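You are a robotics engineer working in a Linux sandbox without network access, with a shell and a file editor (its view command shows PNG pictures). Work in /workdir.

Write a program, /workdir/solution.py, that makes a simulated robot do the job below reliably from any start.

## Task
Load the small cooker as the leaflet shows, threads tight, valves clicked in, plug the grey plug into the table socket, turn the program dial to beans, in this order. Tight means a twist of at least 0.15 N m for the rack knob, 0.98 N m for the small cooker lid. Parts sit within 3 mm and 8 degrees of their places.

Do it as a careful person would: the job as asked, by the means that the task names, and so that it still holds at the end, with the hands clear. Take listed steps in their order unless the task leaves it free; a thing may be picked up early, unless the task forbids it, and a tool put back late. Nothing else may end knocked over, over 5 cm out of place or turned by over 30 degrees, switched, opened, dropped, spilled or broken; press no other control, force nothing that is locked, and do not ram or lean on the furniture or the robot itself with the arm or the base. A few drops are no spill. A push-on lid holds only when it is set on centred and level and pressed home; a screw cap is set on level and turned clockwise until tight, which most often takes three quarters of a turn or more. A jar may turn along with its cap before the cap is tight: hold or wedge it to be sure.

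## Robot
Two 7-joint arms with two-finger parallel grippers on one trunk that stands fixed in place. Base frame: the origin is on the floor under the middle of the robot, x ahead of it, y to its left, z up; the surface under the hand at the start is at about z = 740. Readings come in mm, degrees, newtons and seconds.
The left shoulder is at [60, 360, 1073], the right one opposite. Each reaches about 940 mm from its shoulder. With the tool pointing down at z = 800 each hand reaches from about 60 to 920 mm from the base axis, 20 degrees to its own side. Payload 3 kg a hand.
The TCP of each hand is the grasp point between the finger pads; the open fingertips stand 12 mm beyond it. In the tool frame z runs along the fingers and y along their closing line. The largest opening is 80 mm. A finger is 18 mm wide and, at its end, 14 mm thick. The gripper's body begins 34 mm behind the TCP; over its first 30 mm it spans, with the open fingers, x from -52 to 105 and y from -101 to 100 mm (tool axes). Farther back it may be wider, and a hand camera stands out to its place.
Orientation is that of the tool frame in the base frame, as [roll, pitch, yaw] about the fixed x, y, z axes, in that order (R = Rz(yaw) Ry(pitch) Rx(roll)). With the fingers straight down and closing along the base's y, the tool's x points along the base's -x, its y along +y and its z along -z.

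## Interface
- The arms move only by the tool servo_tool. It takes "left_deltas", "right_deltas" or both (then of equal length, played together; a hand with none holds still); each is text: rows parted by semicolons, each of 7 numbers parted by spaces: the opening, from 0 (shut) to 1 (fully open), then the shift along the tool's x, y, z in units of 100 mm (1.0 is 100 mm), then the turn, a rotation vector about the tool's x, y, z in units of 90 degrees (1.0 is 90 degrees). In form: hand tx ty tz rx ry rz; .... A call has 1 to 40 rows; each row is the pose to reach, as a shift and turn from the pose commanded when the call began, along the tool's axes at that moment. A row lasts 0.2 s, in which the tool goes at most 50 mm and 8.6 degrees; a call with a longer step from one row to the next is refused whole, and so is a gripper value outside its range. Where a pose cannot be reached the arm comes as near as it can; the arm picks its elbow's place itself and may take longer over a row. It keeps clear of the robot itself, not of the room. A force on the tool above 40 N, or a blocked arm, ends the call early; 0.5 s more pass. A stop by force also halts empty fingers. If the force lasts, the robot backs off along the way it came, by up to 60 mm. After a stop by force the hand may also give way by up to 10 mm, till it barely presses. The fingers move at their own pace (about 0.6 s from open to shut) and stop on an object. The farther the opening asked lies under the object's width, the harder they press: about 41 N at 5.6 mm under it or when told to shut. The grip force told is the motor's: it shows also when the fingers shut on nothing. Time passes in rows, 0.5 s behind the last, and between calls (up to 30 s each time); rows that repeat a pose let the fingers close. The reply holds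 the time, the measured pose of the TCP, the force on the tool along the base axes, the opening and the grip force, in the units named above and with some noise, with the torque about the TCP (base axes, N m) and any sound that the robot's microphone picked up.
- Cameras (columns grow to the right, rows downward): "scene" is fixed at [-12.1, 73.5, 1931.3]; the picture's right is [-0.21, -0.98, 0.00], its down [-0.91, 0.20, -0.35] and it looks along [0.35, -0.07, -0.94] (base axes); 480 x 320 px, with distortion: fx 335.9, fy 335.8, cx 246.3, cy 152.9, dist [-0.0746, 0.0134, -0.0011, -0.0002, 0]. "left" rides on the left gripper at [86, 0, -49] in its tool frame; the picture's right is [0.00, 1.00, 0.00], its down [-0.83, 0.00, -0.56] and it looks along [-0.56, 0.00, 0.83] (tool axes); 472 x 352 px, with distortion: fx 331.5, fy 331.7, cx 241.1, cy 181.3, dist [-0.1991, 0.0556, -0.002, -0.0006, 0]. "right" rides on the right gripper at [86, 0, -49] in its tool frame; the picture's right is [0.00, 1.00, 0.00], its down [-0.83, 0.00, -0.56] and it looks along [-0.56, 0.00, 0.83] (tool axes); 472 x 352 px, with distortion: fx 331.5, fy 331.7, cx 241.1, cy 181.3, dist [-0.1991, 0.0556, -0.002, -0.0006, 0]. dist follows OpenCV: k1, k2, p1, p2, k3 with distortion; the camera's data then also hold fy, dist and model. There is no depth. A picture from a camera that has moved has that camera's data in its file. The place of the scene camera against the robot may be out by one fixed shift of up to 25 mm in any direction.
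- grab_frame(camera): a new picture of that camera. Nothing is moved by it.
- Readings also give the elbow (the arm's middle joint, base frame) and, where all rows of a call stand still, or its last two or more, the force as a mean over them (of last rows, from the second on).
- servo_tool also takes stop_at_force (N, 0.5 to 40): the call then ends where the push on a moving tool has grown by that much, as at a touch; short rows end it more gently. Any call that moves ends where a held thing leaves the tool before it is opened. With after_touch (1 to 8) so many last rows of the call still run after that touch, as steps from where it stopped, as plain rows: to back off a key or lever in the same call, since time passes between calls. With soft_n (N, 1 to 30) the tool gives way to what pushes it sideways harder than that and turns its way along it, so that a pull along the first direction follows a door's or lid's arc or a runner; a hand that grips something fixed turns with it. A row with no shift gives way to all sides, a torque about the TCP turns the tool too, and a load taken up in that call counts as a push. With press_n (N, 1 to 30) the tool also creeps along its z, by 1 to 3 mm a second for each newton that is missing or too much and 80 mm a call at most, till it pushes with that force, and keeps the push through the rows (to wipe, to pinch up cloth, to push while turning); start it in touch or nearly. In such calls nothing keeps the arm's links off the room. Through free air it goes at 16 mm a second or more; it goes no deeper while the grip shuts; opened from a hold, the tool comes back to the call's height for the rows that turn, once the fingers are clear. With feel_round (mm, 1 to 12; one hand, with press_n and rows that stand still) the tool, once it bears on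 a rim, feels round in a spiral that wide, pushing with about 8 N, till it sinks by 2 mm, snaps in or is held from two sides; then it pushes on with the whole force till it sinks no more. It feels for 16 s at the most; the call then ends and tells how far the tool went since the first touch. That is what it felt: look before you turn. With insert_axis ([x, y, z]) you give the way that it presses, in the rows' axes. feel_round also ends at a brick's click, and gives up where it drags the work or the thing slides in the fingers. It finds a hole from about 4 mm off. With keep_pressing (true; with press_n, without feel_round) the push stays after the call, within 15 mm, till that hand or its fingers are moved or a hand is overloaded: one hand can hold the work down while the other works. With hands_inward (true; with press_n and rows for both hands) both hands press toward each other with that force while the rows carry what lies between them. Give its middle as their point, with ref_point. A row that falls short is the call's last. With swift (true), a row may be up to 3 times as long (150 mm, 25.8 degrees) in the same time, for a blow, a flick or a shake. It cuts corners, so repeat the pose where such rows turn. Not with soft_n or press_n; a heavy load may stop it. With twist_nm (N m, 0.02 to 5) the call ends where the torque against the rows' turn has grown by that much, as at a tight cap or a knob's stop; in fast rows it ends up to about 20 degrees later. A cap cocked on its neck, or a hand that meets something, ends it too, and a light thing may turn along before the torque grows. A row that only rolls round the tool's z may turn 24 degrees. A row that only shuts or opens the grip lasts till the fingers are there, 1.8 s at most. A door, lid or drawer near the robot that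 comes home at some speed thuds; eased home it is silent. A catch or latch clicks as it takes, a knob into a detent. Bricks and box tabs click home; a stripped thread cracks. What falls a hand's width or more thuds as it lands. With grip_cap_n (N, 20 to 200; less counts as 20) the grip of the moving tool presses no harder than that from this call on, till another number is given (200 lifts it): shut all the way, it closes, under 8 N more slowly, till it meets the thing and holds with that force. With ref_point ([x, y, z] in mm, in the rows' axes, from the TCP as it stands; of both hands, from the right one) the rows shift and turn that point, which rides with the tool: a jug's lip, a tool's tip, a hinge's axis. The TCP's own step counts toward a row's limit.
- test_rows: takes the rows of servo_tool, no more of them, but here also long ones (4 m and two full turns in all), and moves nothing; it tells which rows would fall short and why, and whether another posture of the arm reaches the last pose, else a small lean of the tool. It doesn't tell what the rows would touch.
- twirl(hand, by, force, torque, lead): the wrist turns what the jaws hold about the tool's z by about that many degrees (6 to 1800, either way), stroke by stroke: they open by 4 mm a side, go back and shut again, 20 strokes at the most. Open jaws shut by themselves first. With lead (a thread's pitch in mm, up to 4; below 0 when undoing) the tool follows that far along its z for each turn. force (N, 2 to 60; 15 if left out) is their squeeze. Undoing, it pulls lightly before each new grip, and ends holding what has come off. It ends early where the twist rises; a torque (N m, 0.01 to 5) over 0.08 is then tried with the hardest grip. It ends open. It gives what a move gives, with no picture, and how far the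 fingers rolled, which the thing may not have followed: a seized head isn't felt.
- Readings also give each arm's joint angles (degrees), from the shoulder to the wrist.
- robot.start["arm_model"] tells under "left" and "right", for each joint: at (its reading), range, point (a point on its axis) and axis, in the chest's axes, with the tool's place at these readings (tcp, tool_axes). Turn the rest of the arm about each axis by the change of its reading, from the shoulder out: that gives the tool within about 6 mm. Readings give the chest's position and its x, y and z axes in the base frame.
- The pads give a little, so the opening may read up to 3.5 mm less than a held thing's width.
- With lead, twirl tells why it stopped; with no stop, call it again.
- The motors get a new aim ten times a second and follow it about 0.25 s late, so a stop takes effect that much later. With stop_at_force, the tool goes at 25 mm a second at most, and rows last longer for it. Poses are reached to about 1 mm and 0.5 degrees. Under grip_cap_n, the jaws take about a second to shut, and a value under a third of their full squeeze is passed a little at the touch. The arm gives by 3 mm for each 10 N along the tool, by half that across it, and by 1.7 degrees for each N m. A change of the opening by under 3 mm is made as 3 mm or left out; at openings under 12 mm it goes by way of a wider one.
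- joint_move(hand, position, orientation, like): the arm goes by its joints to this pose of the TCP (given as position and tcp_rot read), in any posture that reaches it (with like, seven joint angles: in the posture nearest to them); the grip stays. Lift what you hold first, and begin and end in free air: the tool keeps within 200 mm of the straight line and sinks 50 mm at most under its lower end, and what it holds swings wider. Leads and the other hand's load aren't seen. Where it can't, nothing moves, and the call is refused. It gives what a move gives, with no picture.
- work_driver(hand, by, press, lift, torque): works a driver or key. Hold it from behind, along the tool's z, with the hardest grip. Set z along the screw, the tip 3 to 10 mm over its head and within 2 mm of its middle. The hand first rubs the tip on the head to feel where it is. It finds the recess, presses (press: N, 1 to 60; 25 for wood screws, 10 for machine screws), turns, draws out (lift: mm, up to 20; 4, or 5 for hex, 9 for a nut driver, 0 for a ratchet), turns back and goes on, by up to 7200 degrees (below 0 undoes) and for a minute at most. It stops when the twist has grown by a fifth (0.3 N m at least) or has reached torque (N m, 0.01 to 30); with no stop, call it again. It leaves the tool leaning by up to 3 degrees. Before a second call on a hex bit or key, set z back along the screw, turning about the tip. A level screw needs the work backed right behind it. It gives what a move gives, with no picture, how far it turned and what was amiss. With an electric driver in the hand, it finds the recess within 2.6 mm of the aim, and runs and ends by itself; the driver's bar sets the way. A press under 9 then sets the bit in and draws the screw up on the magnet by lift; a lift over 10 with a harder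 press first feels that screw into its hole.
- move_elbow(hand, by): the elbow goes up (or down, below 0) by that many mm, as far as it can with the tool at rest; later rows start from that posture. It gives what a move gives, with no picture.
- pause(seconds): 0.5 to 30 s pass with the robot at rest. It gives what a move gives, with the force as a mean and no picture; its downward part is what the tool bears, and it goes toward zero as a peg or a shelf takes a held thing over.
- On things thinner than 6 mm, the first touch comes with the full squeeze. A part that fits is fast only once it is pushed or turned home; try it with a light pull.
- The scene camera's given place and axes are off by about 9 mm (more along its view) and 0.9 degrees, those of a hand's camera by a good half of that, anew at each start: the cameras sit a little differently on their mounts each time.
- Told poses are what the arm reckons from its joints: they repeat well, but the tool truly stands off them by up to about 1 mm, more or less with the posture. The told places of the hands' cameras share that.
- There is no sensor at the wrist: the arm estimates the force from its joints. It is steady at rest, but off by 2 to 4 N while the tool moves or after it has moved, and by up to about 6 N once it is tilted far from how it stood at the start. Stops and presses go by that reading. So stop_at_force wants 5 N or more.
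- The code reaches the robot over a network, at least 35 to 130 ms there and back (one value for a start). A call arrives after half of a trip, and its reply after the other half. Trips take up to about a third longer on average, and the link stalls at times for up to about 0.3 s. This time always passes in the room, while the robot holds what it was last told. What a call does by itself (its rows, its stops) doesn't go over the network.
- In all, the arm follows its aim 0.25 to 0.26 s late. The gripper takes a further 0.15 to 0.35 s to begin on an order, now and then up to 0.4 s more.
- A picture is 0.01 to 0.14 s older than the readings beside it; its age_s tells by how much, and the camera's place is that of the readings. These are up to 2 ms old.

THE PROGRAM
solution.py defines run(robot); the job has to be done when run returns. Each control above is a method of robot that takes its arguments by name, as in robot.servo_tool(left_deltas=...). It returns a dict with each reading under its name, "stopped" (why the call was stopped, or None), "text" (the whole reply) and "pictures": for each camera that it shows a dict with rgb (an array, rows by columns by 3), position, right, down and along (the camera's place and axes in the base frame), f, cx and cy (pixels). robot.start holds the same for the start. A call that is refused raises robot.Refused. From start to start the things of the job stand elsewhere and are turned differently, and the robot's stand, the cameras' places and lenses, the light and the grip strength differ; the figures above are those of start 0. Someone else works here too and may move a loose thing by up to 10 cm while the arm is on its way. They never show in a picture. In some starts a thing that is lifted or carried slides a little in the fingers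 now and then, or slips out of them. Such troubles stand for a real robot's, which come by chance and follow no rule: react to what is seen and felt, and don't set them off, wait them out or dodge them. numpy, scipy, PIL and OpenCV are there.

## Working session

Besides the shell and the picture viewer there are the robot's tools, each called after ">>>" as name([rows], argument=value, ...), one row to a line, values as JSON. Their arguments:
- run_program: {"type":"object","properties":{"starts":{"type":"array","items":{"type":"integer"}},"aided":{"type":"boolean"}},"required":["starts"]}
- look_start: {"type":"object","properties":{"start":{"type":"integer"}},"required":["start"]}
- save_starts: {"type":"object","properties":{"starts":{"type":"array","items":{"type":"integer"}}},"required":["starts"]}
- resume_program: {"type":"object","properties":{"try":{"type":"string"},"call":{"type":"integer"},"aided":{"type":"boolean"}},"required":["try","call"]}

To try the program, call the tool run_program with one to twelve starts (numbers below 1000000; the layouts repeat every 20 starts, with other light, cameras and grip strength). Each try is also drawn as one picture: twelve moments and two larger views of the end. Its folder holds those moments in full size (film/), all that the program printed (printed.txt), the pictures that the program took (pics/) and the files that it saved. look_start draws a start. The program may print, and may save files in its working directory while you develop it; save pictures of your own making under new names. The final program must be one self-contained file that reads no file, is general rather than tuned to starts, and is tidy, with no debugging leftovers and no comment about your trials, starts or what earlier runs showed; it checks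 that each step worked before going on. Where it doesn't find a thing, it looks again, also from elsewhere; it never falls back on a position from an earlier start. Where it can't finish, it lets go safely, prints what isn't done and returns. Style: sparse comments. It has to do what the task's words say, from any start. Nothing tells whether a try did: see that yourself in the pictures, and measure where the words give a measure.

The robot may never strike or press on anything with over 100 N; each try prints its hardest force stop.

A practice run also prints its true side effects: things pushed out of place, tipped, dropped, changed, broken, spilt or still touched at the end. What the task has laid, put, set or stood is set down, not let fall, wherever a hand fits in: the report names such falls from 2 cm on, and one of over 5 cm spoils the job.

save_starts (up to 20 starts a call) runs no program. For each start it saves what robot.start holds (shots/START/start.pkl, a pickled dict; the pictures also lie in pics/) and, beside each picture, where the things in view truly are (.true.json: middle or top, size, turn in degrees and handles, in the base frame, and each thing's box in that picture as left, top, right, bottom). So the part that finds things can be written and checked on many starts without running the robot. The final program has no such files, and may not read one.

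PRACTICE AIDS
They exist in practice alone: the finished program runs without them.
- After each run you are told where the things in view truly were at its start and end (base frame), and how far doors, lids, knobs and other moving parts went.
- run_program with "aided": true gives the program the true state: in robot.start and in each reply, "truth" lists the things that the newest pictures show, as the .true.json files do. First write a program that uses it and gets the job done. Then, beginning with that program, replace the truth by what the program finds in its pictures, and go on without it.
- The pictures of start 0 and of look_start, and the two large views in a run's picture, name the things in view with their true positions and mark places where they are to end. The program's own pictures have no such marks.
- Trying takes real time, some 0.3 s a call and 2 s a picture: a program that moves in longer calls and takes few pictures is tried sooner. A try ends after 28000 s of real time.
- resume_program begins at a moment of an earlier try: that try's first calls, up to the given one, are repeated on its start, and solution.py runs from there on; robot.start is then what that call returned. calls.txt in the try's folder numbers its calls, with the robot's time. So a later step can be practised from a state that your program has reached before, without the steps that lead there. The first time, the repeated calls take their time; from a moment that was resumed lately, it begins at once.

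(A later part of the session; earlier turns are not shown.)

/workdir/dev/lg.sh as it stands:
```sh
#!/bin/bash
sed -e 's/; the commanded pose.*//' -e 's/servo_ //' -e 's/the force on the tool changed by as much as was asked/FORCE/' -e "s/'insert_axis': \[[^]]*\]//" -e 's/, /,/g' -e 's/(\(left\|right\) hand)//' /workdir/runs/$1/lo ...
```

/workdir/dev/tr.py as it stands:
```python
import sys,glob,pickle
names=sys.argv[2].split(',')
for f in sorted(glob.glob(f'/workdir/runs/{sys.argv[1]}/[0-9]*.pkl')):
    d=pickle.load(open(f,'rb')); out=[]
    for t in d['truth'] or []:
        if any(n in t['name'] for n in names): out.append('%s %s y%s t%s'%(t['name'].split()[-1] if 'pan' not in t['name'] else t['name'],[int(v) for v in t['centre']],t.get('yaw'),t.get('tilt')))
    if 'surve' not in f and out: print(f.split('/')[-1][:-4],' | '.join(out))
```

```bash
cd /workdir; for s in 40 47 49; do echo "=== $s"; dev/lg.sh 015_start$s 230 | awk '/STEP lid/,/FAILURE/' | grep -v '^   look' | tail -n 12; done; for s in 41 43 44 46 48 50 51; do echo "== $s"; dev/lg.sh 015_start$s 230 | awk '/STEP lid/,/STEP steam/' | grep "press_n\|stop_at_force': 14" | sed -e 's/^\(#[0-9]*\) t[0-9]* \(.\).* p\(\[[^]]*\]\) r\[[^,]*,[^,]*,\([^]]*\)\] F\(\[[^]]*\]\) M\[[^,]*,[^,]*,\([^]]*\)\] gap \([0-9.]*\).*/\2 y\4 M\6 g\7;/' | tr '\n' ' '; echo; done
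```

```text
=== 40
#191 t510 l  p[480.2,20.3,1057.4] r[179.8,0.1,126.3] F[0.2,0.1,-5.8] M[0.05,-0.08,0.23] gap 17.7 q[10,-1,29,121,0,59,-15] 
#192 t511 l  p[480.6,19.7,1032.4] r[-179.8,-0.1,125.9] F[0.1,-0.4,-6.2] M[-0.09,0.01,0.05] gap 17.7 q[10,2,29,123,-1,56,-15] 
#193 t514 l {'stop_at_force': 14} p[479.1,19.3,1010.7] r[-179.9,-0.1,126.0] F[-0.7,-0.7,-4.2] M[0.36,0.19,0.41] gap 17.7 q[10,3,29,125,-2,53,-14] stopped in row 11 : FORCE
#194 t517 l {'press_n': 16} p[477.8,24.9,1010.1] r[180.0,0.2,97.0] F[-3.2,-2.7,9.8] M[0.32,0.17,0.72] gap 17.7 q[9,2,30,126,-1,52,-43] 
#195 t519 l {'press_n': 16} p[477.8,26.4,1010.1] r[179.7,0.0,87.3] F[-1.7,-3.2,9.0] M[0.34,0.1,0.92] gap 18.3 q[9,2,30,126,-1,52,-53] 
#196 t521 l {'press_n': 16} p[477.8,26.8,1009.8] r[179.9,0.1,82.5] F[-4.3,-5.7,7.7] M[0.04,-0.24,0.95] gap 19.7 q[9,2,30,126,-1,52,-58] 
#197 t522 l {'press_n': 16} p[478.0,27.2,1009.8] r[179.7,0.0,77.7] F[-6.1,-5.5,9.2] M[-0.05,-0.42,0.97] gap 21.5 q[9,2,30,126,-1,52,-63] 
#198 t524 l {'press_n': 16} p[477.8,28.2,1009.3] r[179.6,0.3,73.5] F[-5.3,-9.2,10.0] M[0.29,0.02,1.18] gap 23.2 q[9,2,30,126,-1,52,-68] 
#199 t526 l {'press_n': 16} p[477.9,28.7,1009.0] r[179.5,0.3,69.9] F[-6.0,-9.2,8.7] M[-0.08,-0.28,1.28] gap 24.9 q[9,2,30,127,-1,51,-71] 
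#200 t527 l {'press_n': 16} p[477.9,29.6,1009.2] r[179.5,0.3,66.4] F[-7.9,-7.6,8.0] M[0.06,-0.2,1.39] gap 26.4 q[9,2,30,127,-1,52,-75] 
#201 t532 l  p[478.1,21.4,1008.5] r[179.9,-0.4,123.3] F[-14.2,7.4,9.7] M[-0.06,0.2,-0.01] gap 17.7 q[11,3,28,125,-2,53,-16] 
FAILURE the lid does not lock
=== 47
#176 t471 r  p[581.0,-30.7,1057.4] r[-179.8,-0.1,-54.3] F[0.7,-2.7,-7.0] M[0.28,0.11,0.05] gap 17.6 q[21,12,12,105,-3,63,-91] 
#177 t472 r  p[581.1,-30.0,1033.0] r[180.0,-0.1,-53.8] F[0.0,0.2,-8.0] M[-0.1,-0.02,0.01] gap 17.6 q[21,14,12,106,-3,60,-92] 
#178 t474 r {'stop_at_force': 14} p[579.7,-30.6,1011.1] r[-179.7,0.3,-53.7] F[-5.8,-3.1,-6.1] M[0.02,-0.05,0.15] gap 17.6 q[21,15,12,108,-3,57,-92] stopped in row 10 : FORCE
#179 t478 r {'press_n': 16} p[577.9,-24.8,1010.8] r[-179.8,0.1,-82.6] F[-10.5,-12.4,9.5] M[0.4,0.09,0.73] gap 17.6 q[24,15,9,108,-3,57,-63] 
#180 t480 r {'press_n': 16} p[577.4,-22.5,1010.7] r[-179.6,0.1,-91.9] F[-9.5,-12.2,9.1] M[0.03,0.01,0.85] gap 18.1 q[25,15,8,108,-3,57,-53] 
#181 t481 r {'press_n': 16} p[576.4,-20.1,1010.3] r[-179.6,0.1,-97.0] F[-11.7,-9.0,8.9] M[0.11,0.18,0.96] gap 19.0 q[26,15,8,108,-3,57,-48] 
#182 t483 r {'press_n': 16} p[576.1,-18.2,1010.1] r[-179.9,-0.1,-101.8] F[-12.8,-7.3,8.7] M[0.17,0.17,0.94] gap 20.4 q[26,16,8,107,-3,57,-43] 
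#183 t484 r {'press_n': 16} p[575.7,-16.7,1010.2] r[-179.9,0.1,-105.4] F[-14.5,-7.4,8.6] M[0.11,0.21,1.05] gap 21.1 q[27,16,7,107,-2,57,-39] 
#184 t486 r {'press_n': 16} p[576.4,-14.9,1010.3] r[-179.8,0.1,-109.4] F[-12.6,-7.4,7.4] M[0.36,0.34,1.19] gap 22.3 q[27,16,7,107,-2,57,-35] 
#185 t487 r {'press_n': 16} p[576.9,-10.7,1009.4] r[-179.7,0.4,-113.5] F[-13.2,1.9,8.1] M[0.14,0.14,0.97] gap 22.7 q[28,16,7,107,-2,57,-31] 
#186 t492 r  p[578.2,-26.6,1010.5] r[-179.0,0.6,-56.1] F[4.9,14.5,5.7] M[0.32,0.11,-0.31] gap 17.5 q[20,15,13,109,-3,56,-89] 
FAILURE the lid does not lock
=== 49
#255 t608 l  p[482.3,-79.6,1058.0] r[179.9,0.0,125.8] F[-0.9,-0.7,-6.4] M[0.07,-0.3,0.12] gap 17.7 q[-16,28,72,105,-29,68,11] 
#256 t609 l  p[482.3,-80.6,1032.1] r[179.9,0.0,125.8] F[0.7,1.0,-6.6] M[-0.11,0.11,0.1] gap 17.7 q[-14,30,69,106,-31,66,12] 
#257 t612 l {'stop_at_force': 14} p[480.4,-80.2,1009.7] r[179.5,0.0,125.9] F[-2.7,1.1,-6.8] M[0.1,0.11,0.26] gap 17.4 q[-13,30,67,108,-32,63,13] stopped in row 10 : FORCE
#258 t615 l {'press_n': 16} p[478.2,-74.9,1009.3] r[179.6,-0.1,97.4] F[-6.9,2.9,8.1] M[0.12,-0.28,0.9] gap 17.7 q[-17,33,72,109,-36,64,-13] 
#259 t617 l {'press_n': 16} p[478.3,-73.3,1009.2] r[179.9,0.2,87.4] F[-6.6,-0.5,6.2] M[-0.11,-0.09,1.04] gap 18.3 q[-18,35,74,109,-37,65,-23] 
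#260 t619 l {'press_n': 16} p[478.3,-73.4,1009.0] r[179.7,0.3,82.6] F[-7.2,-3.6,8.1] M[0.21,-0.03,0.93] gap 19.7 q[-18,35,74,110,-38,65,-27] 
#261 t620 l {'press_n': 16} p[478.3,-72.9,1008.8] r[179.6,0.2,78.0] F[-7.0,-4.5,8.0] M[-0.14,-0.2,1.08] gap 21.5 q[-19,36,75,110,-39,65,-31] 
#262 t622 l {'press_n': 16} p[478.1,-72.4,1008.5] r[179.6,0.4,73.9] F[-6.2,-6.5,8.9] M[0.21,-0.02,1.25] gap 22.9 q[-19,36,75,110,-39,65,-35] 
#263 t624 l {'press_n': 16} p[478.2,-71.7,1008.3] r[179.4,0.6,70.3] F[-8.2,-7.7,9.0] M[0.39,-0.29,1.41] gap 24.6 q[-20,37,76,110,-40,65,-38] 
#264 t626 l {'press_n': 16} p[478.2,-71.1,1008.2] r[179.5,0.3,66.5] F[-7.5,-7.3,9.4] M[0.28,0.16,1.34] gap 26.4 q[-20,37,76,110,-40,66,-42] 
#265 t631 l  p[479.1,-80.8,1007.9] r[179.6,-0.1,123.5] F[-16.1,5.8,12.5] M[0.14,-0.08,0.11] gap 17.7 q[-11,29,65,108,-31,62,10] 
FAILURE the lid does not lock
== 41
r y-53.7 M-0.21 g17.6; r y-82.3 M0.76 g17.6; r y-92.0 M0.7 g18.2; r y-97.1 M0.82 g19.6; r y-101.7 M1.09 g21.3; r y-105.4 M0.94 g22.7; r y-109.5 M1.19 g24.4; 
== 43
l y126.1 M0.1 g17.7; l y97.3 M0.71 g17.7; l y87.9 M0.95 g18.2; l y82.5 M0.81 g20.0; l y78.0 M1.07 g21.4; l y74.1 M1.13 g23.0; l y70.5 M1.29 g24.6; l y66.8 M1.47 g26.5; 
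== 44
r y-53.7 M0.13 g17.6; r y-82.7 M0.83 g17.6; r y-92.3 M1.03 g18.2; r y-97.5 M1.07 g19.9; r y-102.2 M1.16 g21.6; r y-105.8 M1.39 g23.1; r y-109.5 M1.34 g24.6; r y-113.3 M1.67 g26.5; 
== 46
r y126.0 M0.0 g17.6; r y97.5 M0.67 g17.6; r y88.2 M0.91 g18.0; r y83.2 M1.02 g19.6; r y78.4 M1.13 g21.2; r y74.6 M1.12 g22.8; r y70.7 M1.36 g24.4; 
== 48
l y126.3 M-0.02 g17.7; l y97.7 M0.78 g17.7; l y87.9 M1.02 g18.3; l y82.9 M1.04 g19.8; l y78.3 M1.07 g21.6; l y74.4 M1.33 g23.1; l y70.7 M1.39 g24.6; 
== 50
r y125.7 M0.08 g17.7; r y97.2 M0.82 g17.7; r y87.4 M0.89 g18.3; r y82.5 M1.02 g19.8; r y77.5 M1.04 g21.7; r y73.7 M1.22 g23.2; r y70.2 M1.42 g24.8; r y66.3 M1.5 g26.4; 
== 51
r y-53.9 M0.28 g17.6; r y-82.8 M0.64 g17.6; r y-92.4 M0.89 g18.2; r y-97.3 M1.15 g19.8; r y-102.2 M1.26 g21.8; r y-106.0 M1.33 g23.0; r y-109.5 M1.39 g24.6; r y-113.4 M1.69 g26.2; 
```

```bash
cd /workdir && for s in 44 51; do echo "=== $s"; dev/lg.sh 015_start$s 230 | awk '/STEP spoon/,/STEP plug/' | grep -v '^   look' | grep -B8 -A3 FAILURE | sed 's/ q\[[^]]*\]//'; python dev/tr.py 015_start$s spoon | grep spoon.*spoon; done; dev/lg.sh 015_start51 330 | grep -B2 -A2 "passed its limit" | cut -c1-330
```

```text
=== 44
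#305 t659 r  p[471.9,101.7,982.9] r[179.9,-62.0,-61.8] F[-1.9,3.2,1.9] M[-0.03,0.32,-0.06] gap 16.9 
#306 t661 r {'stop_at_force': 6} p[471.9,101.7,972.1] r[179.9,-62.0,-61.8] F[-0.1,3.7,1.4] M[-0.04,0.27,-0.08] gap 16.9 stopped in row 4 : FORCE
#307 t678 r {'press_n': 10,'feel_round': 4} p[475.9,103.6,971.4] r[-179.6,-61.4,-63.4] F[-4.2,8.8,10.3] M[-0.14,0.36,-0.12] gap 16.9 the right tool went since the first touch: [4.0,1.4,-0.5]
#308 t679 r {'stop_at_force': 6} p[476.1,104.1,971.5] r[-179.7,-61.6,-63.3] F[-1.4,6.0,2.8] M[-0.23,0.26,-0.12] gap 16.9 stopped in row 3 : FORCE
#309 t696 r {'press_n': 10,'feel_round': 4} p[474.5,99.2,971.6] r[-178.8,-61.9,-66.8] F[2.2,4.1,8.8] M[0.04,0.26,-0.2] gap 16.9 the right tool went since the first touch: [-1.8,-4.8,0.3]
#310 t697 r {'stop_at_force': 6} p[474.1,99.6,971.8] r[-179.1,-61.7,-66.6] F[0.5,4.3,3.9] M[0.15,0.39,-0.21] gap 16.9 stopped in row 2 : FORCE
#311 t714 r {'press_n': 10,'feel_round': 4} p[471.9,97.7,971.6] r[-179.8,-61.8,-64.4] F[0.4,1.1,9.3] M[-0.23,0.18,0.02] gap 16.9 the right tool went since the first touch: [-2.3,-2.0,-0.3]
#312 t715 r  p[471.6,97.7,979.2] r[-179.9,-61.3,-64.3] F[0.6,3.1,1.0] M[-0.11,0.3,-0.23] gap 16.9 
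FAILURE the spoon does not go in
#313 t716 r  p[471.7,97.7,979.2] r[-179.8,-61.3,-64.3] F[0.6,3.1,1.0] M[-0.1,0.31,-0.23] gap 16.9 
#315 t723 r  p[469.4,-548.8,818.1] r[-180.0,28.0,-154.9] F[0.3,-0.2,-1.8] M[0.06,0.14,0.04] gap 16.9 
#316 t724 r  p[470.1,-548.1,815.3] r[-180.0,28.0,-154.8] F[0.8,0.5,-0.6] M[-0.04,0.21,0.13] gap 16.9 
298_spoon spoon [487, -541, 747] y-65.0 t90
320_spoon spoon [490, -537, 747] y-62.0 t90
324_spoon spoon [490, -537, 747] y-62.0 t90
333_spoon spoon [490, -537, 747] y-62.0 t90
339_spoon spoon [490, -537, 747] y-62.0 t90
350_spoon spoon [477, 95, 910] y28.0 t0
=== 51
#317 t712 r  p[471.5,101.1,982.5] r[179.3,-61.8,-61.1] F[1.1,-1.8,1.4] M[0.31,-0.03,0.09] gap 17.3 stops so far: 1,the hardest at 40 N
#318 t714 r {'stop_at_force': 6} p[471.1,101.5,976.6] r[179.3,-61.8,-61.1] F[-0.3,-1.9,1.6] M[0.34,-0.29,0.31] gap 17.3 stops so far: 1,the hardest at 40 N | stopped in row 3 : FORCE
#319 t719 r {'press_n': 10,'feel_round': 4} p[472.7,99.1,971.5] r[179.3,-62.4,-61.2] F[1.9,-1.4,2.4] M[0.16,-0.13,0.12] gap 17.3 the right tool went since the first touch: [1.7,-2.6,-4.9] | stops so far:
#320 t720 r {'stop_at_force': 6} p[472.4,99.4,971.6] r[179.3,-62.3,-61.1] F[2.7,-0.6,1.9] M[0.15,0.02,0.02] gap 17.3 stops so far: 1,the hardest at 40 N | stopped in row 2 : FORCE
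#321 t737 r {'press_n': 10,'feel_round': 4} p[471.5,97.9,970.3] r[179.6,-62.8,-61.1] F[2.2,-1.5,9.5] M[0.19,-0.29,0.0] gap 17.3 the right tool went since the first touch: [-1.2,-1.4,-1.1] | stops so far:
#322 t738 r {'stop_at_force': 6} p[471.8,97.8,970.4] r[179.0,-62.4,-60.5] F[0.5,-1.3,3.6] M[0.24,-0.2,0.09] gap 17.3 stops so far: 1,the hardest at 40 N | stopped in row 2 : FORCE
#323 t755 r {'press_n': 10,'feel_round': 4} p[469.1,93.6,970.1] r[-179.4,-63.0,-64.8] F[2.8,0.0,8.5] M[0.1,-0.3,0.2] gap 17.3 the right tool went since the first touch: [-1.9,-4.2,-0.1] | stops so far: 1
#324 t757 r  p[467.8,93.5,979.2] r[179.3,-62.5,-63.7] F[0.6,-1.3,1.6] M[0.35,-0.14,-0.11] gap 17.3 stops so far: 1,the hardest at 40 N
FAILURE the spoon does not go in
#325 t758 r  p[467.8,93.5,979.2] r[179.4,-62.5,-63.8] F[0.2,-1.3,1.4] M[0.32,-0.17,-0.09] gap 17.3 stops so far: 1,the hardest at 40 N
#327 t766 r  p[447.9,-537.8,817.1] r[-179.8,28.0,167.0] F[-1.7,0.5,-0.6] M[0.0,-0.38,0.17] gap 17.3 stops so far: 1,the hardest at 40 N
#328 t767 r  p[447.7,-537.3,816.4] r[179.8,28.0,166.3] F[-0.5,1.3,-1.8] M[-0.01,-0.25,0.09] gap 17.3 stops so far: 1,the hardest at 40 N
310_spoon spoon [467, -543, 747] y-104.0 t90
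332_spoon spoon [471, -543, 747] y-104.0 t90
338_spoon spoon [471, -543, 747] y-104.0 t90
344_spoon spoon [471, -543, 747] y-104.0 t90
356_spoon spoon [471, -543, 747] y-104.0 t90
372_spoon spoon [478, 93, 910] y28.0 t0
#165 t281 l  p[540.8,-20.4,938.5] r[-179.9,-0.2,104.7] F[-0.6,0.1,-0.2] M[0.14,-0.09,0.29] gap 28.2 q[24,21,15,112,-7,48,-32] 
#166 t283 l {'stop_at_force': 6} p[540.3,-20.8,925.7] r[180.0,-0.1,104.7] F[-0.4,-1.0,-0.6] M[-0.08,-0.18,0.11] gap 28.2 q[24,22,15,112,-8,47,-32] stopped in row 7 : FORCE
#167 t290 twirl l {'by': 1200,'force': 20,'torque': 0.25,'lead': 1} p[540.4,-23.3,925.1] r[-179.9,-0.1,-85.1] F[0.2,0.4,-0.9] M[0.01,0.06,0.24] gap 44.5 q[-5,30,47,111,-28,51,-208] stops so far: 1,the hardest at 40 N | stopped: the force on the tool passed its limit at 40 N (the readings are from after the stop)
#168 t354 twirl l {'by': 1200,'force': 20,'torque': 0.25,'lead': 1} p[540.4,-21.1,922.3] r[-179.5,0.2,-85.9] F[-1.8,-0.4,0.4] M[0.04,-0.16,0.0] gap 44.8 q[-9,32,52,111,-33,52,-206] stops so far: 1,the hardest at 40 N | fingers rolled: 900.0 | strokes: 6
#169 t419 twirl l {'by': 1200,'force': 20,'torque': 0.25,'lead': 1} p[543.8,-20.6,920.2] r[-179.8,0.0,-76.6] F[-1.4,-1.2,-1.1] M[0.1,-0.03,0.01] gap 44.8 q[-9,33,51,111,-33,52,-197] stops so far: 1,the hardest at 40 N | fingers rolled: 890.0 | strokes: 6
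```

```bash
cd /workdir && for s in 46 49; do echo "=== $s"; dev/lg.sh 015_start$s 260 | grep -m1 -B4 -A9 "slipped" | grep -v '^   look' | sed 's/ q\[[^]]*\]//'; done; for s in 40 41 43 44 46 47 48 49 50 51; do echo -n "$s: "; grep GAUGE runs/015_start$s/log.txt | sed -e 's/   GAUGE//' -e 's/True //' -e 's/ pan//' -e 's/true /~/g' -e 's/\[ */[/g' -e 's/  */ /g' -e 's/\. / /g' -e 's/\.\]/]/g'| tr '\n' ';'; echo; done
```

```text
=== 46
#68 t123 l  p[376.6,213.4,877.2] r[179.8,-0.2,16.2] F[0.5,0.7,0.5] M[0.03,0.1,0.08] gap 50.0 
#69 t125 l {'stop_at_force': 9} p[376.2,214.3,845.0] r[-179.7,-0.1,16.2] F[0.0,-0.2,0.4] M[-0.05,0.09,0.02] gap 50.0 
#70 t127 l {'grip_cap_n': 200} p[376.0,214.3,844.7] r[-179.7,0.2,16.2] F[-1.0,0.6,0.6] M[-0.12,-0.07,-0.04] gap 10.8 
#71 t129 l  p[375.3,214.3,898.7] r[-179.8,0.1,16.2] F[0.1,0.2,-0.1] M[0.02,0.18,-0.13] gap 0.0 stopped in row 6 : the held thing left the tool
FAILURE the rack slipped in the hand
#72 t130 l  p[375.4,214.3,898.5] r[-179.7,0.2,16.2] F[0.0,0.8,-0.7] M[-0.02,0.13,-0.12] gap 0.0 
#73 t132 l  p[375.4,214.3,898.5] r[-179.7,0.2,16.2] F[-0.1,0.7,-0.7] M[-0.01,0.12,-0.11] gap 59.6 
#74 t133 l  p[375.5,214.1,958.6] r[-179.8,0.2,16.2] F[-0.6,0.2,-0.8] M[0.08,0.0,-0.3] gap 59.6 
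#75 test l (row 25: joint 2,7 at its end (1 is at the shoulder); short by 5.0 mm and 101.0 degrees; another posture of the arm reaches the last pose)
#76 test l (row 24: joint 2,7 at its end (1 is at the shoulder); short by 6.0 mm and 101.0 degrees; another posture of the arm reaches the last pose)
#77 test l (row 24: joint 2,7 at its end (1 is at the shoulder); short by 6.0 mm and 101.0 degrees; another posture of the arm reaches the last pose)
#79 t135 l  p[379.4,214.2,1189.9] r[-179.8,0.2,16.1] F[0.2,-0.1,-0.4] M[0.11,0.15,-0.2] gap 59.6 
#80 t139 joint_ l  p[400.1,600.1,1190.2] r[-179.8,0.0,-145.0] F[-0.4,0.0,-0.1] M[0.1,-0.02,-0.19] gap 59.6 
#82 t141 l  p[399.4,600.2,1149.7] r[179.7,0.1,-145.1] F[1.1,0.3,-0.5] M[0.05,0.16,0.0] gap 59.6 
=== 49
#138 t256 l {'stop_at_force': 9} p[328.7,419.0,785.8] r[-179.8,-28.0,-177.7] F[-1.1,-0.3,1.2] M[0.2,-0.11,0.22] gap 54.5 
#139 t258 l {'grip_cap_n': 200} p[328.8,419.0,785.9] r[180.0,-28.0,-177.5] F[-0.8,-0.3,1.2] M[0.01,-0.05,0.33] gap 25.5 
#140 t260 l  p[328.9,418.3,846.0] r[-179.8,-28.0,-177.6] F[-0.8,-0.3,-3.5] M[-0.18,-0.11,-0.13] gap 25.5 
#142 t262 l  p[437.0,402.3,946.3] r[179.9,-28.0,-179.0] F[-1.5,-0.4,1.4] M[-0.04,-0.3,0.27] gap 0.0 heard: thud | stopped in row 6 : the held thing left the tool
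FAILURE the rice pan slipped in the hand
#143 t263 l  p[436.9,402.1,946.2] r[179.9,-28.0,-178.9] F[-1.6,0.0,1.4] M[-0.01,-0.39,0.18] gap 0.0 
#144 t265 l  p[436.9,402.1,946.1] r[179.9,-28.0,-178.9] F[-1.6,-0.1,1.5] M[-0.01,-0.4,0.2] gap 59.7 
#145 t266 l  p[436.3,402.2,1006.7] r[179.9,-27.9,-178.9] F[-0.3,0.0,1.0] M[0.19,-0.27,0.08] gap 59.7 
#147 t269 l  p[400.2,600.6,1150.0] r[-179.9,0.0,-144.8] F[0.2,-0.8,0.3] M[-0.05,-0.21,0.19] gap 59.7 
#149 t274 r  p[526.4,-199.6,1132.2] r[-179.8,-4.0,-86.9] F[0.8,0.5,0.8] M[0.03,0.11,0.08] gap 80.0 
#152 t279 r  p[436.1,5.1,1139.3] r[-179.9,-14.1,142.8] F[-0.4,-1.0,1.4] M[0.25,-0.11,0.08] gap 80.0 
#153 t280 r  p[434.5,4.5,1138.0] r[-179.9,-14.1,143.3] F[-0.4,-1.0,0.7] M[0.27,-0.19,-0.04] gap 80.0 
40:  pot [1.5 0.3] ~[1 1]; rack [1.7 -0.9] ~[1 -1]; bean [2.4 -1 ] ~[2 -1]; rice [3 -0.4] ~[3 0]; knob [-0.1 -1.7] ~[-1 -1]; pot [-1.2 1.5] ~[-1 2] knob [0.3 0.2] ~[0 1]; pot [-1.2 1.4] ~[-2 2] knob [-0.2 0.4] ~[-1 1];
41:  pot [0.7 -0.1] ~[0 0]; rack [-0.4 0.2] ~[-1 1]; bean [0.5 0.5] ~[1 1]; rice [0.8 0.5] ~[0 0]; knob [1.8 0.1] ~[1 0]; pot [1.7 -0.5] ~[1 -1] knob [1.4 0 ] ~[1 0];
43:  pot [0.8 2 ] ~[1 2]; rack [0.1 0.8] ~[0 1]; bean [1.1 0.9] ~[1 1]; rice [1.5 1.3] ~[2 2]; knob [-1 2.4] ~[0 2];
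44:  pot [1 0.4] ~[1 1]; rack [0.7 -0.1] ~[1 0]; bean [0.7 0.4] ~[1 1]; rice [0.8 -0.4] ~[1 0]; knob [-0.9 -1.2] ~[-1 -1]; pot [1.1 0.4] ~[1 1] knob [0.7 0.3] ~[1 1];
46:  pot [-1.1 1.3] ~[-1 2]; rack [-1.1 2.7] ~[-1 3]; bean [-0.4 1.5] ~[0 2]; rice [-0.8 2 ] ~[-1 2]; knob [-2.3 1.8] ~[-2 2]; pot [-1.6 1.6] ~[-1 2] knob [-1.1 0.7] ~[-1 1];
47:  pot [1.4 1.7] ~[2 2]; rack [1.4 -1.2] ~[2 -1]; bean [0.8 -1.6] ~[1 -2]; rice [1.8 -2.1] ~[2 -2]; knob [1.2 -2.5] ~[2 -2]; pot [1.5 1.8] ~[2 2] knob [0.6 2.2] ~[1 2]; pot [1.6 1.9] ~[2 2] knob [0.6 0.7] ~[1 1];
48:  pot [1 1.1] ~[1 1]; rack [0.4 0.8] ~[0 1]; bean [2.4 0.5] ~[3 0]; rice [3.2 0.2] ~[3 0]; knob [3.2 1.1] ~[3 1]; pot [3.1 1.4] ~[3 1] knob [1 1.9] ~[1 2]; pot [2.8 1.8] ~[3 2] knob [1.4 1.2] ~[1 1];
49:  pot [2.2 0.1] ~[3 1]; rack [1 -0.7] ~[1 0]; bean [2.2 -1.2] ~[2 -1]; rice [2 -1.3] ~[2 -1]; knob [-0.4 -3.5] ~[0 -3]; pot [2.3 0.2] ~[2 1] knob [1.2 -0.1] ~[1 0];
50:  pot [-1.3 -0.2] ~[-1 0]; rack [-1 -0.4] ~[-1 0]; bean [1.6 -2.3] ~[2 -2]; rice [1.9 -2.1] ~[2 -2]; knob [0.9 -2 ] ~[1 -2]; pot [-1.2 0.5] ~[-1 1] knob [-1.3 0.5] ~[-1 1];
51:  pot [0.3 0.4] ~[0 0]; rack [0.4 0.9] ~[0 1]; bean [1.1 1.3] ~[1 1]; rice [1 2.1] ~[1 2]; knob [1.9 3.1] ~[2 3]; pot [0.5 1.3] ~[1 1] knob [0.7 -0.8] ~[1 -1]; pot [0.2 1.4] ~[0 1] knob [-0.4 0 ] ~[0 0];
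```

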